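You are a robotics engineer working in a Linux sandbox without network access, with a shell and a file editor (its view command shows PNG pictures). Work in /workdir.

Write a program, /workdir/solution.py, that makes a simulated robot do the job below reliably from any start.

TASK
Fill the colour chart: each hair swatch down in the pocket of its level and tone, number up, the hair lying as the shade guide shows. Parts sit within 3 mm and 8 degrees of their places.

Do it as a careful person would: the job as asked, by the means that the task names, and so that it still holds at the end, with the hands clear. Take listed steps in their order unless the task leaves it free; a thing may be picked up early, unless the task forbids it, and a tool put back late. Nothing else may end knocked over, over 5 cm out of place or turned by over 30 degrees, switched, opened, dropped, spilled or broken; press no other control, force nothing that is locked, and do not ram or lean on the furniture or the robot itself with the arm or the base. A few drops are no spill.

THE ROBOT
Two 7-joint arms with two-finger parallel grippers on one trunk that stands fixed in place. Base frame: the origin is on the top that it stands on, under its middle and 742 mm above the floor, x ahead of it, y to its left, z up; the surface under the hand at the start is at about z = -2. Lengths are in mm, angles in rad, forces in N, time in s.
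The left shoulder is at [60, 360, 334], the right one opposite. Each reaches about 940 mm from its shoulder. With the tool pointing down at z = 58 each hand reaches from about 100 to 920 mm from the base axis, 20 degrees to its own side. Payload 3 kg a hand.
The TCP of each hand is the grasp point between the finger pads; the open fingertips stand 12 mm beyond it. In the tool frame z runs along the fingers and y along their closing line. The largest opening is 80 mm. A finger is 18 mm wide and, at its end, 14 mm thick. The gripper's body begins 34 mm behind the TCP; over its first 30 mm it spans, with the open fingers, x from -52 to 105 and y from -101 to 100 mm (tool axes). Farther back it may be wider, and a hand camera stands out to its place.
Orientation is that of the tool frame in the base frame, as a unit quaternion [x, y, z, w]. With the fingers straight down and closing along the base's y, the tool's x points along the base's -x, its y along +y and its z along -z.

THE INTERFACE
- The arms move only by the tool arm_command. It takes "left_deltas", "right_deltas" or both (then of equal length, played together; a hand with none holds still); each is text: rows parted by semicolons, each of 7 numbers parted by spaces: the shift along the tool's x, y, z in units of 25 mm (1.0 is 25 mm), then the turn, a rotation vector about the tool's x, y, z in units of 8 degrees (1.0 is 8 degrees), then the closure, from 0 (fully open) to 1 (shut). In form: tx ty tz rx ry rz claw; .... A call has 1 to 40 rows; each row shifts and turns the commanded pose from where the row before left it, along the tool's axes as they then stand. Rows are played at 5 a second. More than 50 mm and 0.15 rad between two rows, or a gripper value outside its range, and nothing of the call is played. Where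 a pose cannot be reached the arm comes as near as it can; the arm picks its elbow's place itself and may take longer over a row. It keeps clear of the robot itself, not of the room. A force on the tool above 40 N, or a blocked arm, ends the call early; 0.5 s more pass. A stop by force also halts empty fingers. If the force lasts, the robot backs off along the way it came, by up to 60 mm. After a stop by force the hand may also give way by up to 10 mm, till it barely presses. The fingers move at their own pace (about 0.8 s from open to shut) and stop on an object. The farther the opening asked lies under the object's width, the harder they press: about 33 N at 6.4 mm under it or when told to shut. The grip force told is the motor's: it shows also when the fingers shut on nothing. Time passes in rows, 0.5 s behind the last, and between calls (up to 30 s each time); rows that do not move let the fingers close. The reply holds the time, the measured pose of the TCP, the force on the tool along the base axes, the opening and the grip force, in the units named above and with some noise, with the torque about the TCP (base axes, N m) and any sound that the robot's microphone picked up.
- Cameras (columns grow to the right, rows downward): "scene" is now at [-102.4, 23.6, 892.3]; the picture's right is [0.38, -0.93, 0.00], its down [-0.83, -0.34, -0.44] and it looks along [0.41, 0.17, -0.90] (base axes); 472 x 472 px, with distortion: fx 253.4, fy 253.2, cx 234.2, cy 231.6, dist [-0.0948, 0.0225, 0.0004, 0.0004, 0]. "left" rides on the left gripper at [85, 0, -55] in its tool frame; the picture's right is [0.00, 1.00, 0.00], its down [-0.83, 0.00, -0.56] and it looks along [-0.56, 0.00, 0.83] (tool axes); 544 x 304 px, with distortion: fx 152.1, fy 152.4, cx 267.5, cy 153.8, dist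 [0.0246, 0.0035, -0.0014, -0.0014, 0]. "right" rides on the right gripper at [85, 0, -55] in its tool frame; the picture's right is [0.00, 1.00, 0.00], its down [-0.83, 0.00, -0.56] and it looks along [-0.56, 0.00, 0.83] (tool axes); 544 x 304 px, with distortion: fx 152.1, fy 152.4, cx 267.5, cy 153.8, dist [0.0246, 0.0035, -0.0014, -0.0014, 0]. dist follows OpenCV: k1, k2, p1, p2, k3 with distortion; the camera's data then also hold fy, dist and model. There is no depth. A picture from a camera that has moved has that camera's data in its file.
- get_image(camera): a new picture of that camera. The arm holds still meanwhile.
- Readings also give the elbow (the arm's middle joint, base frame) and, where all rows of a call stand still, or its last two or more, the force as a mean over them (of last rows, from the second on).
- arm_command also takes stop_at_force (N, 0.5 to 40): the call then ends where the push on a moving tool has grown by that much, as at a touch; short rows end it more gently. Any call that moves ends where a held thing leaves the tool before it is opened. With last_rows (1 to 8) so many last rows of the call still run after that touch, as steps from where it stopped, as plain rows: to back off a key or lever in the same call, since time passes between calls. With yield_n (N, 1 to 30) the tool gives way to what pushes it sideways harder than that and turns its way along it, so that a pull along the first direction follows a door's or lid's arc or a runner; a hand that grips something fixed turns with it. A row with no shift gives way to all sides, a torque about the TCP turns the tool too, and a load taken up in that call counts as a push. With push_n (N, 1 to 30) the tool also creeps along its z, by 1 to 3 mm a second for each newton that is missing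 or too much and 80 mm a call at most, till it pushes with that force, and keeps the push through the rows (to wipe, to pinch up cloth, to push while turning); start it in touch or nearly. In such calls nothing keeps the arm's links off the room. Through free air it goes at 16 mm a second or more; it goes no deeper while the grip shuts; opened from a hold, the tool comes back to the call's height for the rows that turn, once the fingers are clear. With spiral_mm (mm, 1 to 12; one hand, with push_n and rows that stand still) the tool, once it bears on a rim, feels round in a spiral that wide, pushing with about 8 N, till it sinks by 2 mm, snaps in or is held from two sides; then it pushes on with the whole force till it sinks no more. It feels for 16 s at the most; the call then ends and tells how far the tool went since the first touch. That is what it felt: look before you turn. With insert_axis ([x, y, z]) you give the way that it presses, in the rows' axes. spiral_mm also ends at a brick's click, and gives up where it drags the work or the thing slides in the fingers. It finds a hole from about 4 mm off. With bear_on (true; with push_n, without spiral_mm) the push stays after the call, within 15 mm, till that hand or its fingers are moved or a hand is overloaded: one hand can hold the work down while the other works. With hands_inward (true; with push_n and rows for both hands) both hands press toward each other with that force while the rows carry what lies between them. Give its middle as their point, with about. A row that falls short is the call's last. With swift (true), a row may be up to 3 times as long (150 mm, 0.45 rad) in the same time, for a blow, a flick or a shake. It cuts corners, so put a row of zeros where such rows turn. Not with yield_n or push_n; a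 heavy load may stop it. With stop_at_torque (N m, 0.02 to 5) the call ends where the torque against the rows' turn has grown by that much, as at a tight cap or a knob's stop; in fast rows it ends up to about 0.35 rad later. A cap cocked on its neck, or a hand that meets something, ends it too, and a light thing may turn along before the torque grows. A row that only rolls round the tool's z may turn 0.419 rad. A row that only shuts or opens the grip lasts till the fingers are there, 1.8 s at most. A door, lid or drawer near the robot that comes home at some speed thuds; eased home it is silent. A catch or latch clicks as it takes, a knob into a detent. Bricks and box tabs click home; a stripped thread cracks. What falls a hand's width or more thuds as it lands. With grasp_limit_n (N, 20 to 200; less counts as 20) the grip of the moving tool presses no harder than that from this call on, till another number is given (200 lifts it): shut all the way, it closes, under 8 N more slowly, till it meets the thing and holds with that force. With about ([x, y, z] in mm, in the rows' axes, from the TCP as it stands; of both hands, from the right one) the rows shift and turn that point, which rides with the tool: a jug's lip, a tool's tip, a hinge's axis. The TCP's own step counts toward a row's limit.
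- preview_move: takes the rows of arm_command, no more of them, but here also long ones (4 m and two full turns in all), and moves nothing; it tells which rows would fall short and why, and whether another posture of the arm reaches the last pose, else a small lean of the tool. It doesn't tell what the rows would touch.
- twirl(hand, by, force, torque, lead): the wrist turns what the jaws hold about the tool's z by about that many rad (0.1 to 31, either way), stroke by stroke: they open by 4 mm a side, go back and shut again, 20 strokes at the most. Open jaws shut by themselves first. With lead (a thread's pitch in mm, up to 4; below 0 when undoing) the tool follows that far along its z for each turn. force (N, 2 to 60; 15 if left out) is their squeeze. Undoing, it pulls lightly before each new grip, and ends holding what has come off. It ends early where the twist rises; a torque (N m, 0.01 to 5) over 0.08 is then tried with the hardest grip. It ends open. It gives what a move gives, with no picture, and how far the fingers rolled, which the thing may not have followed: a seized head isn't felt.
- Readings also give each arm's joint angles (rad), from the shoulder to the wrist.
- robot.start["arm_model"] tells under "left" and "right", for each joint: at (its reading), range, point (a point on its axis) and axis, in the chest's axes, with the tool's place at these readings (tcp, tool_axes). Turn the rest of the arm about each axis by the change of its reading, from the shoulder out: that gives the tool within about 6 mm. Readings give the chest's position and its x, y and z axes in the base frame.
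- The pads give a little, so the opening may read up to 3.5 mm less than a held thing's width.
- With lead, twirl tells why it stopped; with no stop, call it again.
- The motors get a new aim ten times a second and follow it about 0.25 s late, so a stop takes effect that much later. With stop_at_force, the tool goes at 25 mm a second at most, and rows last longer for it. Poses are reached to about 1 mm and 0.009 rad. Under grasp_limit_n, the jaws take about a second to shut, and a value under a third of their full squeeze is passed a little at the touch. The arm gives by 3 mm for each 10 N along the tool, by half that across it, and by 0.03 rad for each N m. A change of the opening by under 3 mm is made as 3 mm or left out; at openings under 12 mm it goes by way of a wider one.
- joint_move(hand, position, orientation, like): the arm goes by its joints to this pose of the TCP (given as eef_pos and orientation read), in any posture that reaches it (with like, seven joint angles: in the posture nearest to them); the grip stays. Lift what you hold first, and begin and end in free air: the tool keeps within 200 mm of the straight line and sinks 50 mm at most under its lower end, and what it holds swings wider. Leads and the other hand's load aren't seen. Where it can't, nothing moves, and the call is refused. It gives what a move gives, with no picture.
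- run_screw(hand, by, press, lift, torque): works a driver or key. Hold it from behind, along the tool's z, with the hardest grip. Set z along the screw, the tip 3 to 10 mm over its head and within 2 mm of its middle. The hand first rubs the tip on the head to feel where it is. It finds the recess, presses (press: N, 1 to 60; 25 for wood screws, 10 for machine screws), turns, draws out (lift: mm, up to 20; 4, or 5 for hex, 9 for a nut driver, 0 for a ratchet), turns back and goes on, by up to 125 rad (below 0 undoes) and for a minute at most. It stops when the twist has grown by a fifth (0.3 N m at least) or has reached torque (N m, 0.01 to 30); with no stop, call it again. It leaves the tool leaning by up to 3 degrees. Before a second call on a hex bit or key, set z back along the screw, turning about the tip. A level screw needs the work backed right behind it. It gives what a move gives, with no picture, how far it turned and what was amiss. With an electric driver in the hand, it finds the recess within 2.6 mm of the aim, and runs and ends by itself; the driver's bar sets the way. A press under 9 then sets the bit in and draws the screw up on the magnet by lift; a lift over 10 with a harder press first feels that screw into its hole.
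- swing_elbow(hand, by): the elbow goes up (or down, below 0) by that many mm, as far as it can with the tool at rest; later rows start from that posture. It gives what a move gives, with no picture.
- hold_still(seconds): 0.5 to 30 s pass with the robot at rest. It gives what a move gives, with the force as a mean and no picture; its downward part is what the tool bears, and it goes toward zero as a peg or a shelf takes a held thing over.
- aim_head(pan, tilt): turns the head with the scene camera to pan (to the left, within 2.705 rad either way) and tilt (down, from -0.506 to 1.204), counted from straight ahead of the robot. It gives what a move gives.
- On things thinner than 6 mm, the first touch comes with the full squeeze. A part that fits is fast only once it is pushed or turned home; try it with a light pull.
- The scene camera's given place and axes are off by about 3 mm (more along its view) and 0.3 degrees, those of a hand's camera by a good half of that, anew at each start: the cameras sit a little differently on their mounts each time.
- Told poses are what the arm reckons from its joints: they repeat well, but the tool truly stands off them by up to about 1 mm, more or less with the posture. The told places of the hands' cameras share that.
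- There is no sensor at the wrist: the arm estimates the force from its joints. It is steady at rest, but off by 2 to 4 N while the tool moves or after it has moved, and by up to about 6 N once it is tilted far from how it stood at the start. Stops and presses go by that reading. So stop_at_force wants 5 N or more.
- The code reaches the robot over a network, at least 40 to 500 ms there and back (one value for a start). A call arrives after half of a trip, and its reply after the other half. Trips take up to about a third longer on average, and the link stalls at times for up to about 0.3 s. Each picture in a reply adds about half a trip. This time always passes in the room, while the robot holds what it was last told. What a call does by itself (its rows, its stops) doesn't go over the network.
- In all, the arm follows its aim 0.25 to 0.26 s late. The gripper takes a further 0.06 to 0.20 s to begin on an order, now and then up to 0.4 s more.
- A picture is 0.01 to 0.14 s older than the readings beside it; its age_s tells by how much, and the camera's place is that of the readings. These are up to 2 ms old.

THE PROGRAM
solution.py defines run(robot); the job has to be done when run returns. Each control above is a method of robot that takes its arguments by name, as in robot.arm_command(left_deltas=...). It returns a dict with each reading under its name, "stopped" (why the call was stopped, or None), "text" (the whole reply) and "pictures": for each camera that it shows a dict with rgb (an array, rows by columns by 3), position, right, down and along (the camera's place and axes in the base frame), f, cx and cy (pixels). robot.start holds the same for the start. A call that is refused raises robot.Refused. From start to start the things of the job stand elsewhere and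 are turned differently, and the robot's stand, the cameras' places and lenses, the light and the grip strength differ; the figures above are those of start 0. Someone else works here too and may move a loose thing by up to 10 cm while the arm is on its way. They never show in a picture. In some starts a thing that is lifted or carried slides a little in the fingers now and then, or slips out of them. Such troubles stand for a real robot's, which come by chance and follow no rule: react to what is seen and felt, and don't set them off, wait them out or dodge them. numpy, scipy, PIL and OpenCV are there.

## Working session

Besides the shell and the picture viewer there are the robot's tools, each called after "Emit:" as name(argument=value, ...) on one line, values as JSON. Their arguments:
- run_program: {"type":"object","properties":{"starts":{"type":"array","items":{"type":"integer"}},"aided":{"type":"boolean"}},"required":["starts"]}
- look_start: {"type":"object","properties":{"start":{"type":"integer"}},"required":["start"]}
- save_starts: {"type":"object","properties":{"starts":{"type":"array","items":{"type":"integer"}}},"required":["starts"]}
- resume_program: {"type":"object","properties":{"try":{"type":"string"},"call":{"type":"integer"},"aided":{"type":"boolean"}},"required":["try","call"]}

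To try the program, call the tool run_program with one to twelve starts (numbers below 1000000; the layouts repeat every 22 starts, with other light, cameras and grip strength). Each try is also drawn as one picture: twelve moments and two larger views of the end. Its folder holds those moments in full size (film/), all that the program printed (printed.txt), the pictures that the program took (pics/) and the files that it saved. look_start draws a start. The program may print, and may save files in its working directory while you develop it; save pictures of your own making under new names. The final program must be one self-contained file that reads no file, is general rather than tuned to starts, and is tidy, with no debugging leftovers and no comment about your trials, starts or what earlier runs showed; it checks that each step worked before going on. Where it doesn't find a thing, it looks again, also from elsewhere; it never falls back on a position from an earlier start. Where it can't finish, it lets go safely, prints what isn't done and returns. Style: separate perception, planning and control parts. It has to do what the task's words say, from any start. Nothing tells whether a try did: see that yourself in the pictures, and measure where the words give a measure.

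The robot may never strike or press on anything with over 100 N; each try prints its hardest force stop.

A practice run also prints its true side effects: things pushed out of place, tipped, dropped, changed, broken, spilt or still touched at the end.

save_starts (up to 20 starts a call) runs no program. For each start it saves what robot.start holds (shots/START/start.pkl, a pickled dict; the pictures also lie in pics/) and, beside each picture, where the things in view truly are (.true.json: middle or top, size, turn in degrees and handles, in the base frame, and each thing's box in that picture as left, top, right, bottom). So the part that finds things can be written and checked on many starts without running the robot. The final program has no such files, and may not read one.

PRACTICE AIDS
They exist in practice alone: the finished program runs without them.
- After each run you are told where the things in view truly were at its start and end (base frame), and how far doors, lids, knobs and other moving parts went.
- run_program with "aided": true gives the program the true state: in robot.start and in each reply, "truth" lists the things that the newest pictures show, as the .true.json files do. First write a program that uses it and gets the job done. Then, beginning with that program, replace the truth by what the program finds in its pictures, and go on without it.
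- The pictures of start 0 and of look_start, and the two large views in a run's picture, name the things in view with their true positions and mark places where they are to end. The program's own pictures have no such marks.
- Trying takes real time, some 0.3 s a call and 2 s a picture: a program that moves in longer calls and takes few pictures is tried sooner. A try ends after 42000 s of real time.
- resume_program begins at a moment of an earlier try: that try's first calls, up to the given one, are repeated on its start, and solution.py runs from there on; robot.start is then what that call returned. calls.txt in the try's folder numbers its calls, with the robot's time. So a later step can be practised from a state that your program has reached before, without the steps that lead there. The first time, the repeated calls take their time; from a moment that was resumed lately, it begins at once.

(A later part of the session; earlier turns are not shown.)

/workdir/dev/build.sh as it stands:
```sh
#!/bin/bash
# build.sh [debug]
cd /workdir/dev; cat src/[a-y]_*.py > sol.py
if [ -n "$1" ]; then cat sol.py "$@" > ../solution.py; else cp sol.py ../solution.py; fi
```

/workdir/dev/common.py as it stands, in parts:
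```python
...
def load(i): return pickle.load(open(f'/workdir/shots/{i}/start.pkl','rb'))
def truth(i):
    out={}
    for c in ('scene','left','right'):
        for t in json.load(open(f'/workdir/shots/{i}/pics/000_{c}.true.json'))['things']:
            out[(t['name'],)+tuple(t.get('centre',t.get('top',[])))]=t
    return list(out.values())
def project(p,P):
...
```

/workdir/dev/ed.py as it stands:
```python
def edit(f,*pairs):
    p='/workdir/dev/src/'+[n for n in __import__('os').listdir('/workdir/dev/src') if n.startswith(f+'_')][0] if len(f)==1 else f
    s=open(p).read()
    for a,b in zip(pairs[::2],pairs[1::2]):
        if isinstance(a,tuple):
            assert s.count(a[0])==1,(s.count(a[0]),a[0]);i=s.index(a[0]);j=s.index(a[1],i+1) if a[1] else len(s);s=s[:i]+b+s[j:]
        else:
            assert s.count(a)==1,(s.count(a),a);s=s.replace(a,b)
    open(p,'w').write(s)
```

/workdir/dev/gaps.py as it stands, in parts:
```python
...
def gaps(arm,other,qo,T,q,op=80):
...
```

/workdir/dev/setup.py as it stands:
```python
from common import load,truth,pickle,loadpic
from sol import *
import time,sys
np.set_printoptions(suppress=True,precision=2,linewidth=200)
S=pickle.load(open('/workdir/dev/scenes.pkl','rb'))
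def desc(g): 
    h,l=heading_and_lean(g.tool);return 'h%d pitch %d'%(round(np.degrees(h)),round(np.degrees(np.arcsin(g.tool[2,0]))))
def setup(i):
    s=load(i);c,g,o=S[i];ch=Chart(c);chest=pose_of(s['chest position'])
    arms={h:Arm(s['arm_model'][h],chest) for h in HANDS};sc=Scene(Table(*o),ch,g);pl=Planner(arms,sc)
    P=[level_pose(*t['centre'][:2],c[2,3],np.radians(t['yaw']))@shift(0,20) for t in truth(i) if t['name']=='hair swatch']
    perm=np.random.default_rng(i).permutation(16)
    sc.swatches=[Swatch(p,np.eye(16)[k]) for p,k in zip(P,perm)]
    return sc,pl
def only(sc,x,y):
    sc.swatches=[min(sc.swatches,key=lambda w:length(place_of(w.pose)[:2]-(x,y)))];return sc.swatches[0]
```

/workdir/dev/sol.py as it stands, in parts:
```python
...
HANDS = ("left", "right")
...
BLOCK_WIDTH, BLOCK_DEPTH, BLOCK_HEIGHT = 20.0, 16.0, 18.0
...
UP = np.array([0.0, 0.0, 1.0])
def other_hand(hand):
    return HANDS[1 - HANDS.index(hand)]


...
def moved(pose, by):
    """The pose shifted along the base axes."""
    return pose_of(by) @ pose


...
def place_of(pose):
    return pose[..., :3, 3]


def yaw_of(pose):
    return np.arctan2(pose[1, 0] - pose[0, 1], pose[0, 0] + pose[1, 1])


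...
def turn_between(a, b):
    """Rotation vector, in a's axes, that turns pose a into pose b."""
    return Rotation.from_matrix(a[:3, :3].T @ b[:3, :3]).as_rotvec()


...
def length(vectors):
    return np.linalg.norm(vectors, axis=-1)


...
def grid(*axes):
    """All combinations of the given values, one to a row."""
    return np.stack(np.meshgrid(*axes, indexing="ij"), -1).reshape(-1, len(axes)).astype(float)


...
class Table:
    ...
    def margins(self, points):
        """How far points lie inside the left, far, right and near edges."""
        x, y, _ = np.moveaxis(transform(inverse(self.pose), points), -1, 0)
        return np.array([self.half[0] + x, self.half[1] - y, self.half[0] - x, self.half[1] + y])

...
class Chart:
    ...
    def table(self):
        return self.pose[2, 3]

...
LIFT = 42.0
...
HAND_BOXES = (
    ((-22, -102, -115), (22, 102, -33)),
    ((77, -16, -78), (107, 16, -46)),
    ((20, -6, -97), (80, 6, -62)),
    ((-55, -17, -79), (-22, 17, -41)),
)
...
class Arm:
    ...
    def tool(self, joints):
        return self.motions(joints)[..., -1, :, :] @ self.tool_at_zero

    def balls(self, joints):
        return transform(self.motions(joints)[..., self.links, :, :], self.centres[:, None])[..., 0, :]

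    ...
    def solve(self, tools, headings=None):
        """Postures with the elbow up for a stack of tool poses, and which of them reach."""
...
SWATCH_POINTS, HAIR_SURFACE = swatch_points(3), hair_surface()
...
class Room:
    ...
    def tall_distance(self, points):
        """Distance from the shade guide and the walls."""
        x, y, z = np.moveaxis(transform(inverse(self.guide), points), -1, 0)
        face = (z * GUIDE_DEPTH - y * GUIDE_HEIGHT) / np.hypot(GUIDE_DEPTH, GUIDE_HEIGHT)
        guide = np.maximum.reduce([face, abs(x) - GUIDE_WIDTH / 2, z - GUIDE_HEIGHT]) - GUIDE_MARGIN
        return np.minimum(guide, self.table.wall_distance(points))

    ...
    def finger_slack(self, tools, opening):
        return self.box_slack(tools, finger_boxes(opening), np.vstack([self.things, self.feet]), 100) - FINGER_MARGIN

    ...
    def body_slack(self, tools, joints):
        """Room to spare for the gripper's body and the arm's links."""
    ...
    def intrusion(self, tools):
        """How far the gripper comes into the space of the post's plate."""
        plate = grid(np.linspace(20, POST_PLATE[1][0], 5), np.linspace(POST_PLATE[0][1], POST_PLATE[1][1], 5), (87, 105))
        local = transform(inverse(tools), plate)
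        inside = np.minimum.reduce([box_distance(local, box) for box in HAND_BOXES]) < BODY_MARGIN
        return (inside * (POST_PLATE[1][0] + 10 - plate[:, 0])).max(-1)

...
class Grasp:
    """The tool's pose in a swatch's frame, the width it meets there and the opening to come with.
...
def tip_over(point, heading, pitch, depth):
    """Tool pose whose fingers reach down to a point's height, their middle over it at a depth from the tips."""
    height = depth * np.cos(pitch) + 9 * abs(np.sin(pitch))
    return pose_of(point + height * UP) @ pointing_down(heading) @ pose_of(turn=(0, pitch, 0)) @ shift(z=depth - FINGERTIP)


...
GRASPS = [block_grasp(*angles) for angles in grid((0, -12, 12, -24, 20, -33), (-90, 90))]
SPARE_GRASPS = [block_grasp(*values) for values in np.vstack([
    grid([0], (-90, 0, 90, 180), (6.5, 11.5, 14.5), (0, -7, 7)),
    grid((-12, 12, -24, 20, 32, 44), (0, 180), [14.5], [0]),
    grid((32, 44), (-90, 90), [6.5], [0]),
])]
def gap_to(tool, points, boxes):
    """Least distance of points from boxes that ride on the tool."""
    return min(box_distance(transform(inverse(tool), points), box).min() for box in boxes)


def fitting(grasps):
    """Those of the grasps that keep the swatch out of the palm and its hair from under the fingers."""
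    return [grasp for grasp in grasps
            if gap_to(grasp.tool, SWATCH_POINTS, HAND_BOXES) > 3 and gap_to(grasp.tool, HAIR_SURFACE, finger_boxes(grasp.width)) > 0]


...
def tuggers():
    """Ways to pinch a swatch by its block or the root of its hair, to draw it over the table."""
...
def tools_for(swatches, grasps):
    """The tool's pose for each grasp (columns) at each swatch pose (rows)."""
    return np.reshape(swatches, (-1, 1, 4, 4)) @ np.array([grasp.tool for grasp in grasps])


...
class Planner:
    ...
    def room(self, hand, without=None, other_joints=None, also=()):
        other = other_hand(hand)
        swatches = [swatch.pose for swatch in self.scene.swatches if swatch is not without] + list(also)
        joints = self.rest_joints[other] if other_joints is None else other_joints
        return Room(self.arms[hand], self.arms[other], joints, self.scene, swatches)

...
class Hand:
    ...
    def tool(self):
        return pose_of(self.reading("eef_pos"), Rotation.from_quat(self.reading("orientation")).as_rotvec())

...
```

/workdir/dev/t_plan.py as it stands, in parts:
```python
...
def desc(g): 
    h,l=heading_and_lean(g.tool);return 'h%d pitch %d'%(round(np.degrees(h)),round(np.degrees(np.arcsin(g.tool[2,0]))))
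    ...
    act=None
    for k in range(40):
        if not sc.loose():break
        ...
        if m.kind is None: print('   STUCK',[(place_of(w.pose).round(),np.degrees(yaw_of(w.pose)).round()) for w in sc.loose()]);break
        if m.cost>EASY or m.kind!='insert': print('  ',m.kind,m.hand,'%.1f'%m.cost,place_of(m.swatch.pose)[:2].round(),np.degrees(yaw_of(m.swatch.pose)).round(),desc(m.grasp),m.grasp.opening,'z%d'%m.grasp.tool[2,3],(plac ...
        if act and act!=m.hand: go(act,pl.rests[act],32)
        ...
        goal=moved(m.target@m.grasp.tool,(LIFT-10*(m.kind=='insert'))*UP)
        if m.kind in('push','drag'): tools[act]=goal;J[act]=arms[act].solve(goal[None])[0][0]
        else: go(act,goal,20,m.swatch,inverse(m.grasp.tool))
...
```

```bash
cd /workdir/dev; export OMP_NUM_THREADS=1; cat > hidden.py <<'EOF'
from common import truth,pickle
import glob,numpy as np
H={}
for i,d in ((3,'018_start25'),(12,'016_start12'),(14,'018_start36'),(16,'013_start38'),(18,'018_start40')):
    T=[t for t in truth(i) if t['name']=='hair swatch'];n=len(T)
    for l in pickle.load(open(f'../runs/{d}/log.pkl','rb')):
        for t in l['truth']:
            if len(T)<16 and t['name']=='hair swatch' and min(np.hypot(*np.subtract(t['centre'],u['centre'])[:2]) for u in T)>10: T.append(t)
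    H[i]=[(*t['centre'][:2],t['yaw']) for t in T[n:]]
print(H)
EOF
python3 hidden.py | tee /tmp/h.txt; python3 - <<'EOF'
s=open('common.py').read()
s=s.replace("    return list(out.values())","    return list(out.values())+[dict(name='hair swatch',centre=[x,y,5],yaw=a) for x,y,a in HIDDEN.get(i,[])]\nHIDDEN="+open('/tmp/h.txt').read().strip())
open('common.py','w').write(s)
s=open('t_plan.py').read()
s=s.replace("('push','drag')","('push','drag','tug')").replace("'z%d'%m.grasp.tool[2,3]","'y%d z%d'%tuple(m.grasp.tool[1:3,3])")
open('t_plan.py','w').write(s)
EOF
(timeout 560 python3 t_plan.py 0 9 14 12 16 > /tmp/p1.txt 2>&1 &  timeout 560 python3 t_plan.py 15 18 20 21 13 3 > /tmp/p2.txt 2>&1; wait); cat /tmp/p1.txt /tmp/p2.txt | cut -c1-220 | sed 's/\.0 / /g; s/  */ /g'
```

```text
{3: [(225.0, -449.0, 19.0)], 12: [(236.0, 546.0, -171.0), (94.0, 532.0, 9.0)], 14: [(150.0, 454.0, -104.0)], 16: [(209.0, 512.0, 169.0)], 18: [(167.0, 513.0, -162.0)]}
 relay left 4.2 [117. -80.] 20 h-90 pitch -24 32 y-1 z21 [145. 77.] 
 relay right 6.2 [270. 388.] 174 h-90 pitch 32 32 y1 z21 [184. -77.] 
 drag right 12 [ 76. -15.] 123 h75 pitch 44 80 y-9 z28 [86. 28.] 
 push left 25.8 [ 55. 216.] -127 h-140 pitch 45 0 y31 z18 [-28. 11.] 
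 drag left 24.5 [ 28. 230.] -109 h135 pitch 52 80 y5 z26 [ 85. -29.] 
 ROUTE False left [ 56.94 213.81 58.63] [ 21.44 194.47 66.73] 1.9s
 relay right 6.6 [113. 201.] -109 h-90 pitch 32 32 y1 z21 [ 120. -177.] 
 ROUTE False left [106.72 165.69 66.73] [368.35 390.85 494. ] 11.3s
L 0 moves 22 rows [846] 74s
 relay left 5.2 [475. -56.] -8 h180 pitch 0 32 y0 z26 [ -44. -126.] 
 relay left 5.2 [ 97. -222.] 126 h-90 pitch -24 32 y-1 z21 [134. 44.] 
 high carry 98.0
 push right 7.5 [ 82. 191.] 173 h115 pitch -15 80 y-28 z17 [ 89. -11.] 
 push right 8.9 [195. 320.] 172 h35 pitch 35 80 y11 z18 [ 71. -55.] 
 relay right 14.7 [ 59. -64.] -7 h180 pitch 44 32 y0 z29 [ 170. -154.] INTR
L 9 moves 21 rows [1020] 58s
 relay left 3.2 [137. -79.] 58 h-90 pitch -12 32 y0 z20 [59. 82.] 
 relay left 4.6 [288. 374.] 121 h-90 pitch -24 32 y-1 z21 [ 90. -30.] 
 relay left 5.6 [485. 69.] 127 h0 pitch -12 32 y0 z28 [-172. -77.] 
 relay right 6.2 [451. 26.] -8 h180 pitch -12 32 y0 z28 [-104. -85.] 
 relay right 6.8 [108. 100.] -126 h0 pitch 32 32 y0 z29 [ 122. -112.] 
 drag left 13.6 [ 17. -98.] 114 h0 pitch 44 80 y-70 z27 [82. 37.] 
 tug left 6.1 [ 99. -62.] 114 h70 pitch 32 36 y-4 z17 [89. 14.] 
 drag left 16.2 [169. 449.] -104 h-15 pitch 52 80 y26 z27 [77. 46.] 
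 relay left 5.9 [247. 496.] -104 h-90 pitch 32 32 y1 z21 [ 137. -130.] 
L 14 moves 25 rows [995] 94s
 tug left 6.9 [269. 436.] -176 h70 pitch 32 36 y-4 z17 [ 45. -39.] 
 tug left 8 [239. 526.] -171 h90 pitch 32 36 y-4 z17 [47. 38.] 
 tug left 6.5 [286. 564.] -171 h90 pitch 32 36 y-4 z17 [11. 28.] 
 tug left 6 [297. 592.] -171 h90 pitch 0 36 y0 z14 [18. 24.] 
 tug left 5.5 [314. 616.] -171 h90 pitch 0 36 y0 z14 [23. 19.] 
 tug left 5.2 [337. 635.] -171 h90 pitch 0 36 y0 z14 [30. 5.] 
 tug left 5.1 [367. 640.] -171 h-90 pitch 0 36 y0 z14 [ 24. -18.] 
 tug left 5 [391. 622.] -171 h-90 pitch 0 36 y0 z14 [ 24. -18.] 
 tug left 5 [416. 605.] -171 h-90 pitch 0 36 y0 z14 [-18. -24.] 
 tug left 5 [398. 580.] -171 h-90 pitch 0 36 y0 z14 [ 24. -18.] 
 tug left 5 [422. 563.] -171 h-90 pitch 0 36 y0 z14 [-24. 18.] 
 tug left 5 [398. 580.] -171 h-90 pitch 0 36 y0 z14 [ 24. -18.] 
 tug left 5 [422. 563.] -171 h-90 pitch 0 36 y0 z14 [-24. 18.] 
 tug left 5 [398. 580.] -171 h-90 pitch 0 36 y0 z14 [ 24. -18.] 
 tug left 5 [422. 563.] -171 h-90 pitch 0 36 y0 z14 [-24. 18.] 
 tug left 5 [398. 580.] -171 h-90 pitch 0 36 y0 z14 [ 24. -18.] 
 tug left 5 [422. 563.] -171 h-90 pitch 0 36 y0 z14 [-24. 18.] 
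 tug left 5 [398. 580.] -171 h-90 pitch 0 36 y0 z14 [ 24. -18.] 
 tug left 5 [422. 563.] -171 h-90 pitch 0 36 y0 z14 [-24. 18.] 
 tug left 5 [398. 580.] -171 h-90 pitch 0 36 y0 z14 [ 24. -18.] 
 tug left 5 [422. 563.] -171 h-90 pitch 0 36 y0 z14 [-24. 18.] 
 tug left 5 [398. 580.] -171 h-90 pitch 0 36 y0 z14 [ 24. -18.] 
 tug left 5 [422. 563.] -171 h-90 pitch 0 36 y0 z14 [-24. 18.] 
 tug left 5 [398. 580.] -171 h-90 pitch 0 36 y0 z14 [ 24. -18.] 
 tug left 5 [422. 563.] -171 h-90 pitch 0 36 y0 z14 [-24. 18.] 
 tug left 5 [398. 580.] -171 h-90 pitch 0 36 y0 z14 [ 24. -18.] 
L 12 moves 39 rows [761] 130s
 tug right 4.8 [140. 220.] 162 h110 pitch -15 36 y2 z16 [ 40. -45.] 
 tug left 6.8 [205. 492.] 169 h90 pitch 32 36 y-4 z17 [85. 29.] 
L 16 moves 18 rows [856] 20s
Counter({'insert': 78, 'tug': 29, 'elbow': 23, 'relay': 12, 'drag': 4, 'push': 3})
 relay right 5 [ 527. -266.] -18 h180 pitch 0 32 y0 z26 [-43. -2.] 
 relay left 5.3 [527. 73.] 20 h180 pitch 0 32 y0 z26 [-6. 85.] 
 relay left 5.6 [ 118. -106.] 153 h0 pitch 12 32 y0 z28 [121. -95.] 
 relay left 6.1 [542. -34.] -2 h180 pitch -12 32 y0 z28 [ -69. -154.] 
 relay left 6.2 [ 252. -368.] 20 h0 pitch -24 32 y0 z29 [66. 7.] 
 tug right 6.3 [110. 85.] -172 h-110 pitch -26 36 y-3 z17 [71. 55.] 
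 push right 8.5 [ 38. -171.] 124 h135 pitch 35 80 y-23 z18 [ 88. -17.] 
 drag right 12 [170. 358.] 112 h30 pitch 44 80 y-64 z27 [ 83. -35.] 
L 15 moves 24 rows [948] 127s
 relay right 5.3 [155. -32.] -12 h0 pitch 0 32 y0 z26 [148. -10.] 
 relay left 7 [212. 397.] 102 h90 pitch 44 32 y-2 z21 [117. -53.] 
 tug left 8.8 [173. 494.] -162 h90 pitch 44 36 y-5 z17 [86. 28.] 
L 18 moves 19 rows [881] 32s
 relay right 6.9 [497. -31.] -143 h0 pitch -12 32 y0 z28 [-96. 167.] 
 push right 7.4 [127. 234.] 127 h135 pitch -26 80 y-19 z18 [ 89. -13.] 
 tug right 7.8 [189. 323.] 78 h-90 pitch -26 36 y-25 z17 [ 67. -60.] 
 drag left 14.3 [ 81. 254.] -71 h150 pitch 52 80 y18 z27 [ 68. -59.] 
 tug right 5.1 [149. 194.] -71 h-110 pitch 32 36 y4 z17 [ 10. -28.] 
L 20 moves 21 rows [921] 35s
 drag right 11.7 [147. 263.] -69 h-135 pitch 44 80 y-55 z27 [ 82. -37.] 
L 21 moves 17 rows [624] 13s
 tug left 4.3 [ 178. -222.] -146 h-110 pitch -15 36 y-17 z16 [13. 27.] 
 tug right 5.3 [ 628. -335.] -122 h-110 pitch 32 36 y4 z17 [ 13. -58.] 
 relay left 5.7 [ 217. -326.] -119 h-90 pitch 32 32 y1 z21 [83. 8.] 
 relay left 10.3 [ 69. 215.] -73 h180 pitch 44 32 y0 z29 [118. -50.] 
L 13 moves 20 rows [699] 40s
 tug left 6 [266. 391.] -23 h-110 pitch 32 36 y4 z17 [ 55. -23.] 
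 relay right 7.3 [ 218. -430.] 19 h90 pitch 44 32 y-2 z21 [103. 71.] 
L 3 moves 18 rows [885] 23s
Counter({'insert': 96, 'elbow': 22, 'relay': 11, 'tug': 7, 'drag': 3, 'push': 2})
```

```bash
cd /workdir/dev; export OMP_NUM_THREADS=1; cat > t_why.py <<'EOF'
from gaps import *
L,x,y=map(int,sys.argv[1:4]);sc,pl=setup(L);sw=only(sc,x,y);print(place_of(sw.pose),np.degrees(yaw_of(sw.pose)),'walls',sc.table.margins(place_of(sw.pose)[None]).T)
G=eval(sys.argv[4]) if len(sys.argv)>4 else GRASPS+fitting(SPARE_GRASPS)+tuggers()
for h in HANDS:
    arm=pl.arms[h];o=other_hand(h);room=pl.room(h,sw);R=[]
    T=tools_for(sw.pose,G)[0];T=np.stack([T,moved(T,LIFT*UP)]).reshape(-1,4,4);q,ok=arm.solve(T);b=room.body_slack(T,q);f=room.finger_slack(T,G[0].opening)
    err=length(place_of(arm.tool(q))-place_of(T))+300*np.array([length(turn_between(a,c)) for a,c in zip(arm.tool(q),T)])
    s=(np.minimum(np.minimum(b,f+10),10)-err).reshape(2,-1)
    for i in np.argsort(-s.min(0))[:6]:
        j=s[:,i].argmin()*len(G)+i
        print(h,desc(G[i]),'y%d z%d'%tuple(G[i].tool[1:3,3]),'err %d body %d fing %d intr %d wall %d'%(err[j],b[j],f[j],room.intrusion(T[j:j+1])[0],(room.tall_distance(arm.balls(q[j]))-arm.radii)[3:].min()),q[j].round(1),' '.join(gaps(arm,pl.arms[o],pl.rest_joints[o],T[j],q[j],G[0].opening).split()[:3]))
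EOF
python3 t_why.py 0 55 216; python3 t_why.py 12 94 550;  python3 t_why.py 15 170 358; python3 t_why.py 14 169 449
```

```text
[ 54.97 215.96  -2.  ] -127.00000000000001 walls [[816.21 699.52 477.97 178.53]]
left h-110 pitch 44 y5 z17 err 8 body 4 fing 21 intr 0 wall 331 [1.3 0.1 0.  3.  0.3 0.8 0. ] cam-foot5:24 fing-foot:42 ball14-post10:47
left h-110 pitch 44 y-2 z17 err 24 body 0 fing 15 intr 0 wall 335 [1.4 0.1 0.  3.  0.4 0.8 0. ] cam-foot5:20 fing-foot:36 ball14-post10:43
left h-110 pitch 44 y-9 z17 err 37 body -2 fing 11 intr 0 wall 339 [1.4 0.1 0.  3.  0.4 0.8 0. ] cam-foot5:17 fing-foot:32 body-foot3:38
left h180 pitch 44 y0 z29 err 28 body -19 fing 17 intr 0 wall 317 [ 1.8  0.   0.   3.  -0.3  0.9 -0.1] ball18-post10:-3 cam-foot5:22 fing-foot:38
left h-90 pitch 44 y5 z17 err 49 body -1 fing 14 intr 0 wall 321 [1.2 0.  0.  3.  0.6 0.8 0.1] body-foot3:18 cam-foot5:31 fing-foot:35
left h-110 pitch 44 y-16 z17 err 51 body -4 fing 7 intr 0 wall 343 [1.4 0.  0.  3.  0.4 0.8 0. ] cam-foot5:15 fing-foot:28 body-foot3:31
right h-90 pitch 44 y5 z17 err 0 body -1 fing 14 intr 0 wall 138 [0.8 0.7 0.8 2.2 1.2 0.3 0.8] body-ofoot3:18 ball14-oarm0:19 cam-ofoot5:31
right h70 pitch -15 y2 z16 err 0 body -1 fing 20 intr 0 wall 118 [ 1.3  0.5  0.2  2.2  0.2  0.2 -0.8] ball11-post16:14 box-ofoot3:22 body-ofoot3:29
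right h70 pitch -15 y-5 z16 err 0 body -4 fing 14 intr 0 wall 118 [ 1.4  0.5  0.2  2.2  0.2  0.2 -0.8] ball11-post16:11 box-ofoot3:19 body-ofoot3:21
right h-90 pitch 44 y2 z21 err 0 body -5 fing 13 intr 0 wall 135 [0.9 0.7 0.7 2.2 1.3 0.3 0.7] ball14-oarm0:13 body-ofoot3:14 cam-ofoot5:30
right h70 pitch -15 y-12 z16 err 0 body -5 fing 9 intr 0 wall 118 [ 1.4  0.5  0.2  2.2  0.2  0.2 -0.8] ball11-post16:10 body-ofoot3:15 box-ofoot3:16
right h-90 pitch 44 y-2 z17 err 0 body -9 fing 10 intr 0 wall 144 [0.7 0.8 0.9 2.2 1.1 0.1 0.9] body-ofoot3:10 ball14-oarm0:22 cam-ofoot5:28
[ 90.87 551.75  -1.  ] 9.0 walls [[ 291.48  677.43 1019.2   214.19]]
left h-110 pitch 32 y4 z17 err 0 body 33 fing 44 intr 0 wall 150 [-1.4  0.  -0.   3.  -0.   0.7 -0. ] cam-foot5:53 brk-fore5:55 body-fore6:57
left h-90 pitch 32 y4 z17 err 0 body 31 fing 44 intr 0 wall 144 [-1.5  0.   0.   3.   0.2  0.7  0.1] cam-foot5:51 brk-fore5:55 body-fore5:58
left h-90 pitch 32 y1 z21 err 0 body 28 fing 48 intr 0 wall 147 [-1.5  0.   0.   3.   0.2  0.7  0.1] cam-foot5:48 brk-fore5:55 body-fore5:58
left h-90 pitch 44 y2 z21 err 0 body 9 fing 6 intr 0 wall 106 [-1.6  0.3  0.   2.8  0.2  0.8  0. ] brk-fore5:55 body-fore5:58 cam-foot4:69
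left h-110 pitch 32 y-3 z17 err 0 body 25 fing 44 intr 0 wall 158 [-1.4  0.  -0.   3.  -0.   0.7 -0. ] cam-foot5:45 brk-fore5:55 body-fore6:58
left h-110 pitch 44 y-2 z17 err 0 body 5 fing 2 intr 0 wall 118 [-1.4  0.3 -0.   2.8 -0.   0.8 -0. ] brk-fore5:55 body-fore6:58 cam-foot4:68
right h90 pitch 44 y-27 z17 err 0 body -100 fing 26 intr 0 wall 215 [ 1.4  1.4  0.3  0.9  0.   0.2 -3.5] ball14-ofoot5:-84 body-ofoot4:-17 box-ofoot2:-3
right h90 pitch 44 y-13 z17 err 11 body -102 fing 2 intr 0 wall 218 [ 1.5  1.7  0.3  0.4  0.   0.3 -3.5] ball13-ofoot3:-86 body-ofoot2:-3 box-ofoot1:9
right h90 pitch 32 y-26 z17 err 9 body -108 fing 2 intr 0 wall 219 [ 1.5  1.6  0.1  0.5  0.   0.6 -3.4] ball14-ofoot5:-92 body-ofoot3:0 box-ofoot1:3
right h90 pitch 44 y-20 z17 err 17 body -102 fing 2 intr 0 wall 218 [ 1.5  1.7  0.2  0.4  0.   0.3 -3.6] ball14-ofoot4:-86 body-ofoot2:-10 box-ofoot1:3
right h90 pitch 44 y-5 z17 err 17 body -103 fing 2 intr 0 wall 218 [ 1.5  1.6  0.3  0.5  0.   0.3 -3.5] ball13-ofoot3:-87 body-ofoot2:4 box-ofoot1:16
right h90 pitch 32 y-19 z17 err 16 body -106 fing 2 intr 0 wall 219 [ 1.5  1.5  0.1  0.5  0.   0.5 -3.4] ball14-ofoot5:-90 body-ofoot3:6 box-ofoot1:9
[170.46 357.51 -10.  ] 112.0 walls [[ 271.39  637.68 1035.65  242.74]]
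left h70 pitch 44 y-27 z17 err 6 body -6 fing 22 intr 0 wall 184 [-0.   0.1 -0.   3.  -0.   0.8 -0. ] cam-foot5:13 fing-foot:43 brk-foot4:44
left h90 pitch 44 y-27 z17 err 14 body -9 fing 15 intr 0 wall 168 [-0.2  0.1  0.   3.   0.2  0.8  0. ] cam-foot5:10 fing-foot:36 brk-foot4:42
left h70 pitch 44 y-20 z17 err 23 body -13 fing 16 intr 0 wall 185 [-0.   0.1  0.   3.   0.   0.8  0. ] cam-foot5:6 fing-foot:37 brk-foot4:37
left h110 pitch 44 y-27 z17 err 40 body -7 fing 6 intr 0 wall 124 [-0.3  0.1  0.   3.   0.4  0.8  0. ] cam-foot5:12 fing-foot:27 body-foot2:35
left h90 pitch 44 y-20 z17 err 32 body -16 fing 8 intr 0 wall 169 [-0.2  0.1  0.   3.   0.2  0.8  0. ] cam-foot5:3 fing-foot:29 brk-foot4:36
left h70 pitch 44 y-13 z17 err 40 body -19 fing 9 intr 0 wall 186 [-0.   0.1  0.   3.   0.   0.8  0. ] cam-foot5:0 fing-foot:30 brk-foot4:31
right h70 pitch 44 y-27 z17 err 0 body -6 fing 22 intr 0 wall 241 [1.1 1.3 0.2 0.8 0.5 1.4 1. ] cam-ofoot5:13 body-fore5:40 fing-ofoot:43
right h70 pitch 44 y-20 z17 err 0 body -13 fing 16 intr 0 wall 244 [1.1 1.2 0.2 0.9 0.5 1.4 1. ] cam-ofoot5:6 fing-ofoot:37 brk-ofoot4:37
right h-110 pitch -26 y-25 z17 err 0 body -14 fing 2 intr 0 wall 245 [ 1.2  1.2  0.2  1.1  0.3  1.1 -2.1] ball14-ofoot8:1 ball12-oarm0:24 box-ofoot2:24
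right h-90 pitch -33 y-1 z21 err 0 body -16 fing -10 intr 0 wall 206 [ 1.2  1.3  0.1  0.7  0.3  1.5 -2.3] ball14-ofoot9:0 box-ofoot3:5 fing-ofoot:10
right h70 pitch 44 y-13 z17 err 0 body -19 fing 9 intr 0 wall 247 [1.1 1.2 0.2 0.9 0.5 1.3 1. ] cam-ofoot5:0 fing-ofoot:30 brk-ofoot4:31
right h-110 pitch -26 y-18 z17 err 0 body -20 fing 2 intr 0 wall 247 [ 1.2  1.2  0.2  1.1  0.3  1.1 -2.1] ball14-ofoot8:-4 box-ofoot2:17 ball12-oarm0:19
[169.41 449.16  -9.  ] -104.0 walls [[525.22 754.42 792.19 130.33]]
left h-70 pitch 44 y5 z17 err 6 body 1 fing 18 intr 0 wall 383 [-0.4  0.1 -0.   3.  -0.3  0.8 -0. ] cam-foot5:21 fing-foot:39 brk-foot5:52
left h-70 pitch 44 y-2 z17 err 21 body -2 fing 13 intr 0 wall 388 [-0.5  0.1 -0.   3.  -0.4  0.8 -0. ] cam-foot5:17 fing-foot:34 body-foot2:45
left h0 pitch 44 y0 z29 err 32 body 0 fing 14 intr 0 wall 335 [-0.9  0.   0.   3.   0.4  0.9  0. ] cam-foot5:19 fing-foot:35 body-foot3:43
left h-70 pitch 44 y-9 z17 err 35 body -5 fing 8 intr 0 wall 390 [-0.5  0.1 -0.   3.  -0.4  0.8 -0. ] cam-foot5:14 fing-foot:29 body-foot2:38
left h-90 pitch 44 y5 z17 err 43 body 0 fing 12 intr 0 wall 355 [-0.3  0.1 -0.   3.  -0.6  0.8 -0. ] body-foot2:20 cam-foot5:28 fing-foot:33
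left h-70 pitch 44 y-16 z17 err 48 body -8 fing 3 intr 0 wall 387 [-0.5  0.1 -0.   3.  -0.4  0.8 -0. ] cam-foot5:11 fing-foot:24 body-foot2:32
right h-110 pitch 44 y5 z17 err 0 body -35 fing 2 intr 0 wall 159 [1.1 1.3 0.4 0.9 0.6 0.8 1.4] body-ofoot1:-15 ball14-ofoot7:6 fing-ofoot:27
right h-90 pitch 44 y5 z17 err 40 body 0 fing 2 intr 0 wall 161 [1.1 1.4 0.4 0.7 0.4 1.1 1.3] body-ofoot1:19 ball14-ofoot7:27 cam-ofoot3:28
right h-90 pitch 44 y2 z21 err 38 body -4 fing 6 intr 0 wall 160 [1.1 1.4 0.4 0.7 0.4 1.1 1.3] body-ofoot1:15 ball14-ofoot7:24 cam-ofoot4:27
right h-110 pitch 44 y-2 z17 err 0 body -43 fing 0 intr 0 wall 159 [1.1 1.3 0.4 0.9 0.6 0.8 1.4] body-ofoot1:-23 ball14-ofoot7:-1 fing-ofoot:21
right h-110 pitch 32 y4 z17 err 0 body -45 fing 2 intr 0 wall 157 [1.2 1.3 0.2 0.9 0.4 0.8 1.6] ball14-ofoot7:-29 body-ofoot1:-23 ball11-oarm0:7
right h-90 pitch 44 y-2 z17 err 39 body -8 fing 2 intr 0 wall 160 [1.1 1.4 0.4 0.7 0.4 1.1 1.3] body-ofoot1:11 ball14-ofoot7:19 cam-ofoot3:25
```

```bash
cd /workdir/dev; export OMP_NUM_THREADS=1; python3 - <<'EOF'
from ed import edit
edit('c','''{"tug": 2.5, "push": 3.5, "drag": 7.0}''','''{"tug": 5.0, "push": 6.0, "drag": 11.0}''',
('''    grasps = []
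    for y, pitch, flank, slant in grid(''','''@functools.cache
def pushers('''),'''    ways = np.vstack([
        grid((0, -8, -15, -21), (0, -15, -26, 20, 32, 44), (-90, 90), (0, -20, 20)),
        grid([0], (-15, -26, 32, 45), (-90, 90), (-35, 35)),
        grid([-29], (32, 45), [90], (0, -20, 20)),
    ])
    grasps = []
    for y, pitch, flank, slant in ways:
        tool = tip_over(np.array([0, y, 2.5]), *np.radians((flank + slant, pitch)), 4)
        if gap_to(tool, SWATCH_POINTS, HAND_BOXES) > 3:
            grasps.append(Grasp(tool, BLOCK_WIDTH, BLOCK_WIDTH + 20, (abs(pitch) + abs(slant) - y) / 30))
    return grasps


''')
EOF
./build.sh; sed -i 's/for k in range(40)/for k in range(28)/' t_plan.py
(timeout 560 python3 t_plan.py 0 9 14 12 16 > /tmp/p1.txt 2>&1 &  timeout 560 python3 t_plan.py 15 18 20 21 13 > /tmp/p2.txt 2>&1; wait); cat /tmp/p1.txt /tmp/p2.txt | cut -c1-220 | sed 's/\.0 / /g; s/  */ /g' | grep -v 'relay [a-z]* [2-6]\b'
```

```text
 drag right 16 [ 76. -15.] 123 h75 pitch 44 80 y-9 z28 [86. 28.] 
 tug left 27.5 [ 55. 216.] -127 h-125 pitch 45 40 y4 z17 [-28. -12.] 
 tug left 18.6 [ 27. 204.] -127 h-110 pitch 44 40 y5 z17 [ 89. -11.] 
L 0 moves 21 rows [844] 56s
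 high carry 98.0
 push right 10 [ 82. 191.] 173 h115 pitch -15 80 y-28 z17 [ 89. -11.] 
 push right 11.4 [195. 320.] 172 h35 pitch 35 80 y11 z18 [ 71. -55.] 
 relay right 14.7 [ 59. -64.] -7 h180 pitch 44 32 y0 z29 [ 170. -154.] INTR
L 9 moves 21 rows [968] 51s
 tug left 14.6 [169. 449.] -104 h-55 pitch 45 40 y4 z17 [77. 46.] 
 push left 16.4 [ 17. -98.] 114 h-165 pitch -26 80 y-26 z18 [70. 57.] 
 tug right 14.4 [ 77. -33.] 94 h-90 pitch -26 40 y-24 z17 [90. 6.] INTR
L 14 moves 25 rows [981] 87s
 relay left 8.1 [269. 436.] -176 h0 pitch 32 32 y0 z29 [178. -6.] 
 relay left 10.2 [239. 526.] -171 h-90 pitch -24 32 y-1 z21 [106. -31.] 
 ROUTE True left [283.3 117.53 59.9 ] [238.94 527.45 62.49] 2.0s
 relay left 7.1 [345. 495.] 180 h-90 pitch 0 32 y0 z18 [84. 9.] 
 insert left 4.7 [429. 504.] 0 h90 pitch -24 32 y1 z21 [-160. -249.] 
 tug left 10.4 [ 91. 552.] 9 h-90 pitch 32 40 y4 z17 [82. 37.] 
 ROUTE True left [270.05 254.9 62.49] [ 90.17 556.15 58.79] 2.5s
 high carry 164.0
L 12 moves 20 rows [780] 42s
 relay right 7 [140. 220.] 162 h180 pitch -12 32 y0 z28 [ 46. -48.] 
 high carry 104.0
 relay left 9.2 [205. 492.] 169 h90 pitch 44 32 y-2 z21 [ 94. -150.] 
L 16 moves 18 rows [931] 21s
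Counter({'insert': 80, 'elbow': 24, 'relay': 16, 'tug': 5, 'push': 3, 'drag': 1})
 relay right 7 [110. 85.] -172 h0 pitch 20 32 y0 z29 [131. 74.] 
 tug right 11 [ 38. -171.] 124 h125 pitch 32 40 y-3 z17 [90. 6.] 
 tug left 11.8 [170. 358.] 112 h70 pitch 45 40 y-34 z17 [ 83. -35.] 
L 15 moves 24 rows [923] 113s
 relay left 7 [212. 397.] 102 h90 pitch 44 32 y-2 z21 [117. -53.] 
 tug left 11.3 [173. 494.] -162 h90 pitch 44 40 y-5 z17 [86. 28.] 
L 18 moves 19 rows [881] 30s
 relay right 7.7 [127. 234.] 127 h180 pitch -24 32 y0 z29 [ 68. -33.] 
 tug right 10.3 [189. 323.] 78 h-90 pitch -26 40 y-24 z17 [ 67. -60.] 
 drag left 18.3 [ 81. 254.] -71 h150 pitch 52 80 y18 z27 [ 68. -59.] 
L 20 moves 21 rows [936] 34s
 drag right 15.7 [147. 263.] -69 h-135 pitch 44 80 y-55 z27 [ 82. -37.] 
L 21 moves 17 rows [624] 13s
 relay left 10.3 [ 69. 215.] -73 h180 pitch 44 32 y0 z29 [118. -50.] 
L 13 moves 20 rows [696] 39s
Counter({'insert': 80, 'elbow': 17, 'relay': 15, 'tug': 4, 'drag': 2})
```

```bash
cd /workdir; ls; ls dev; cat dev/build.sh; cat dev/rep.sh; cat dev/ev.sh
```

```text
dev
pics
runs
shots
solution.py
start0
tmp
ba.py
ba2.py
build.sh
common.py
dbg.py
dropdata.py
ed.py
ev.sh
ex1.py
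ex10.py
ex11.py
ex12.py
ex2.py
ex3.py
ex4.py
ex5.py
ex6.py
ex7.py
ex8.py
ex9.py
exlib.py
footfit.py
footfit2.py
gaps.py
glyphdata.pkl
glyphfit.py
hidden.py
key.py
logs.py
meas.py
mont.py
padfit.py
rep.sh
scenes.pkl
setup.py
sol.py
src
src_v1
src_v2
src_v3
t.py
t_hand.py
t_obl2.py
t_oblique.py
t_plan.py
t_scene.py
t_shape.py
t_turn.py
t_why.py
t_why2.py
t_why3.py
tmp1.py
tmp2.py
#!/bin/bash
# build.sh [debug]
cd /workdir/dev; cat src/[a-y]_*.py > sol.py
if [ -n "$1" ]; then cat sol.py "$@" > ../solution.py; else cp sol.py ../solution.py; fi
#!/bin/bash
# rep.sh run [start]
for d in /workdir/runs/$(printf %03d $1)_start${2:-*}; do f=$d/printed.txt
echo "== $(basename $d) L$(( ${d##*start} % 22 )) ins $(grep -c INSERT $f) push $(grep -c PUSH $f) drag $(grep -c DRAG $f) relay $(grep -c RELAY $f) spiral $(grep -c SPIRAL $f) looks $(grep -c ' look ' $f) post $(grep -c posture $f) prev $(grep -c PREVIEW $f) slid $(grep -c SLID $f) | $(grep '^cpu' $f) | $(grep '^All\|^Not in' $f)"
awk '/INSERT|DRAG|PUSH|RELAY/{m=$0} /^Setback|^Stopped|Error|passed its|blocked|left the tool|out of reach|seat False/{if(m!="")print m; m=""; print "      " $0}' $f | sed 's/stopped in row//; s/; the command[^[]*/ /; s/  */ /g' | cut -c1-170 | head -${3:-14}
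done
#!/bin/bash
# ev.sh run start [from] [lines]
grep -E 'RELAY|PUSH|DRAG|DROP|SHAPE|Setback|SEARCH|passed its|left the tool|blocked|Error|seat False|grip' /workdir/runs/$(printf %03d $1)_start$2/printed.txt | grep -v 'grip 19\.[0-6]\|grip 0.0\|on purpose' | sed 's/^ *[0-9.]* *//; s/stopped in row//; s/; the command[^[]*/ /; s/\.0\([], ,)]\)/\1/g; s/  */ /g; s/\[ /[/g; s/an overturned swatch/OV/; s/Setback: /!/; s/\([0-9][0-9]\)\.[0-9] /\1 /g' | cut -c1-150 | tail -n +${3:-1} | head -${4:-60}
```

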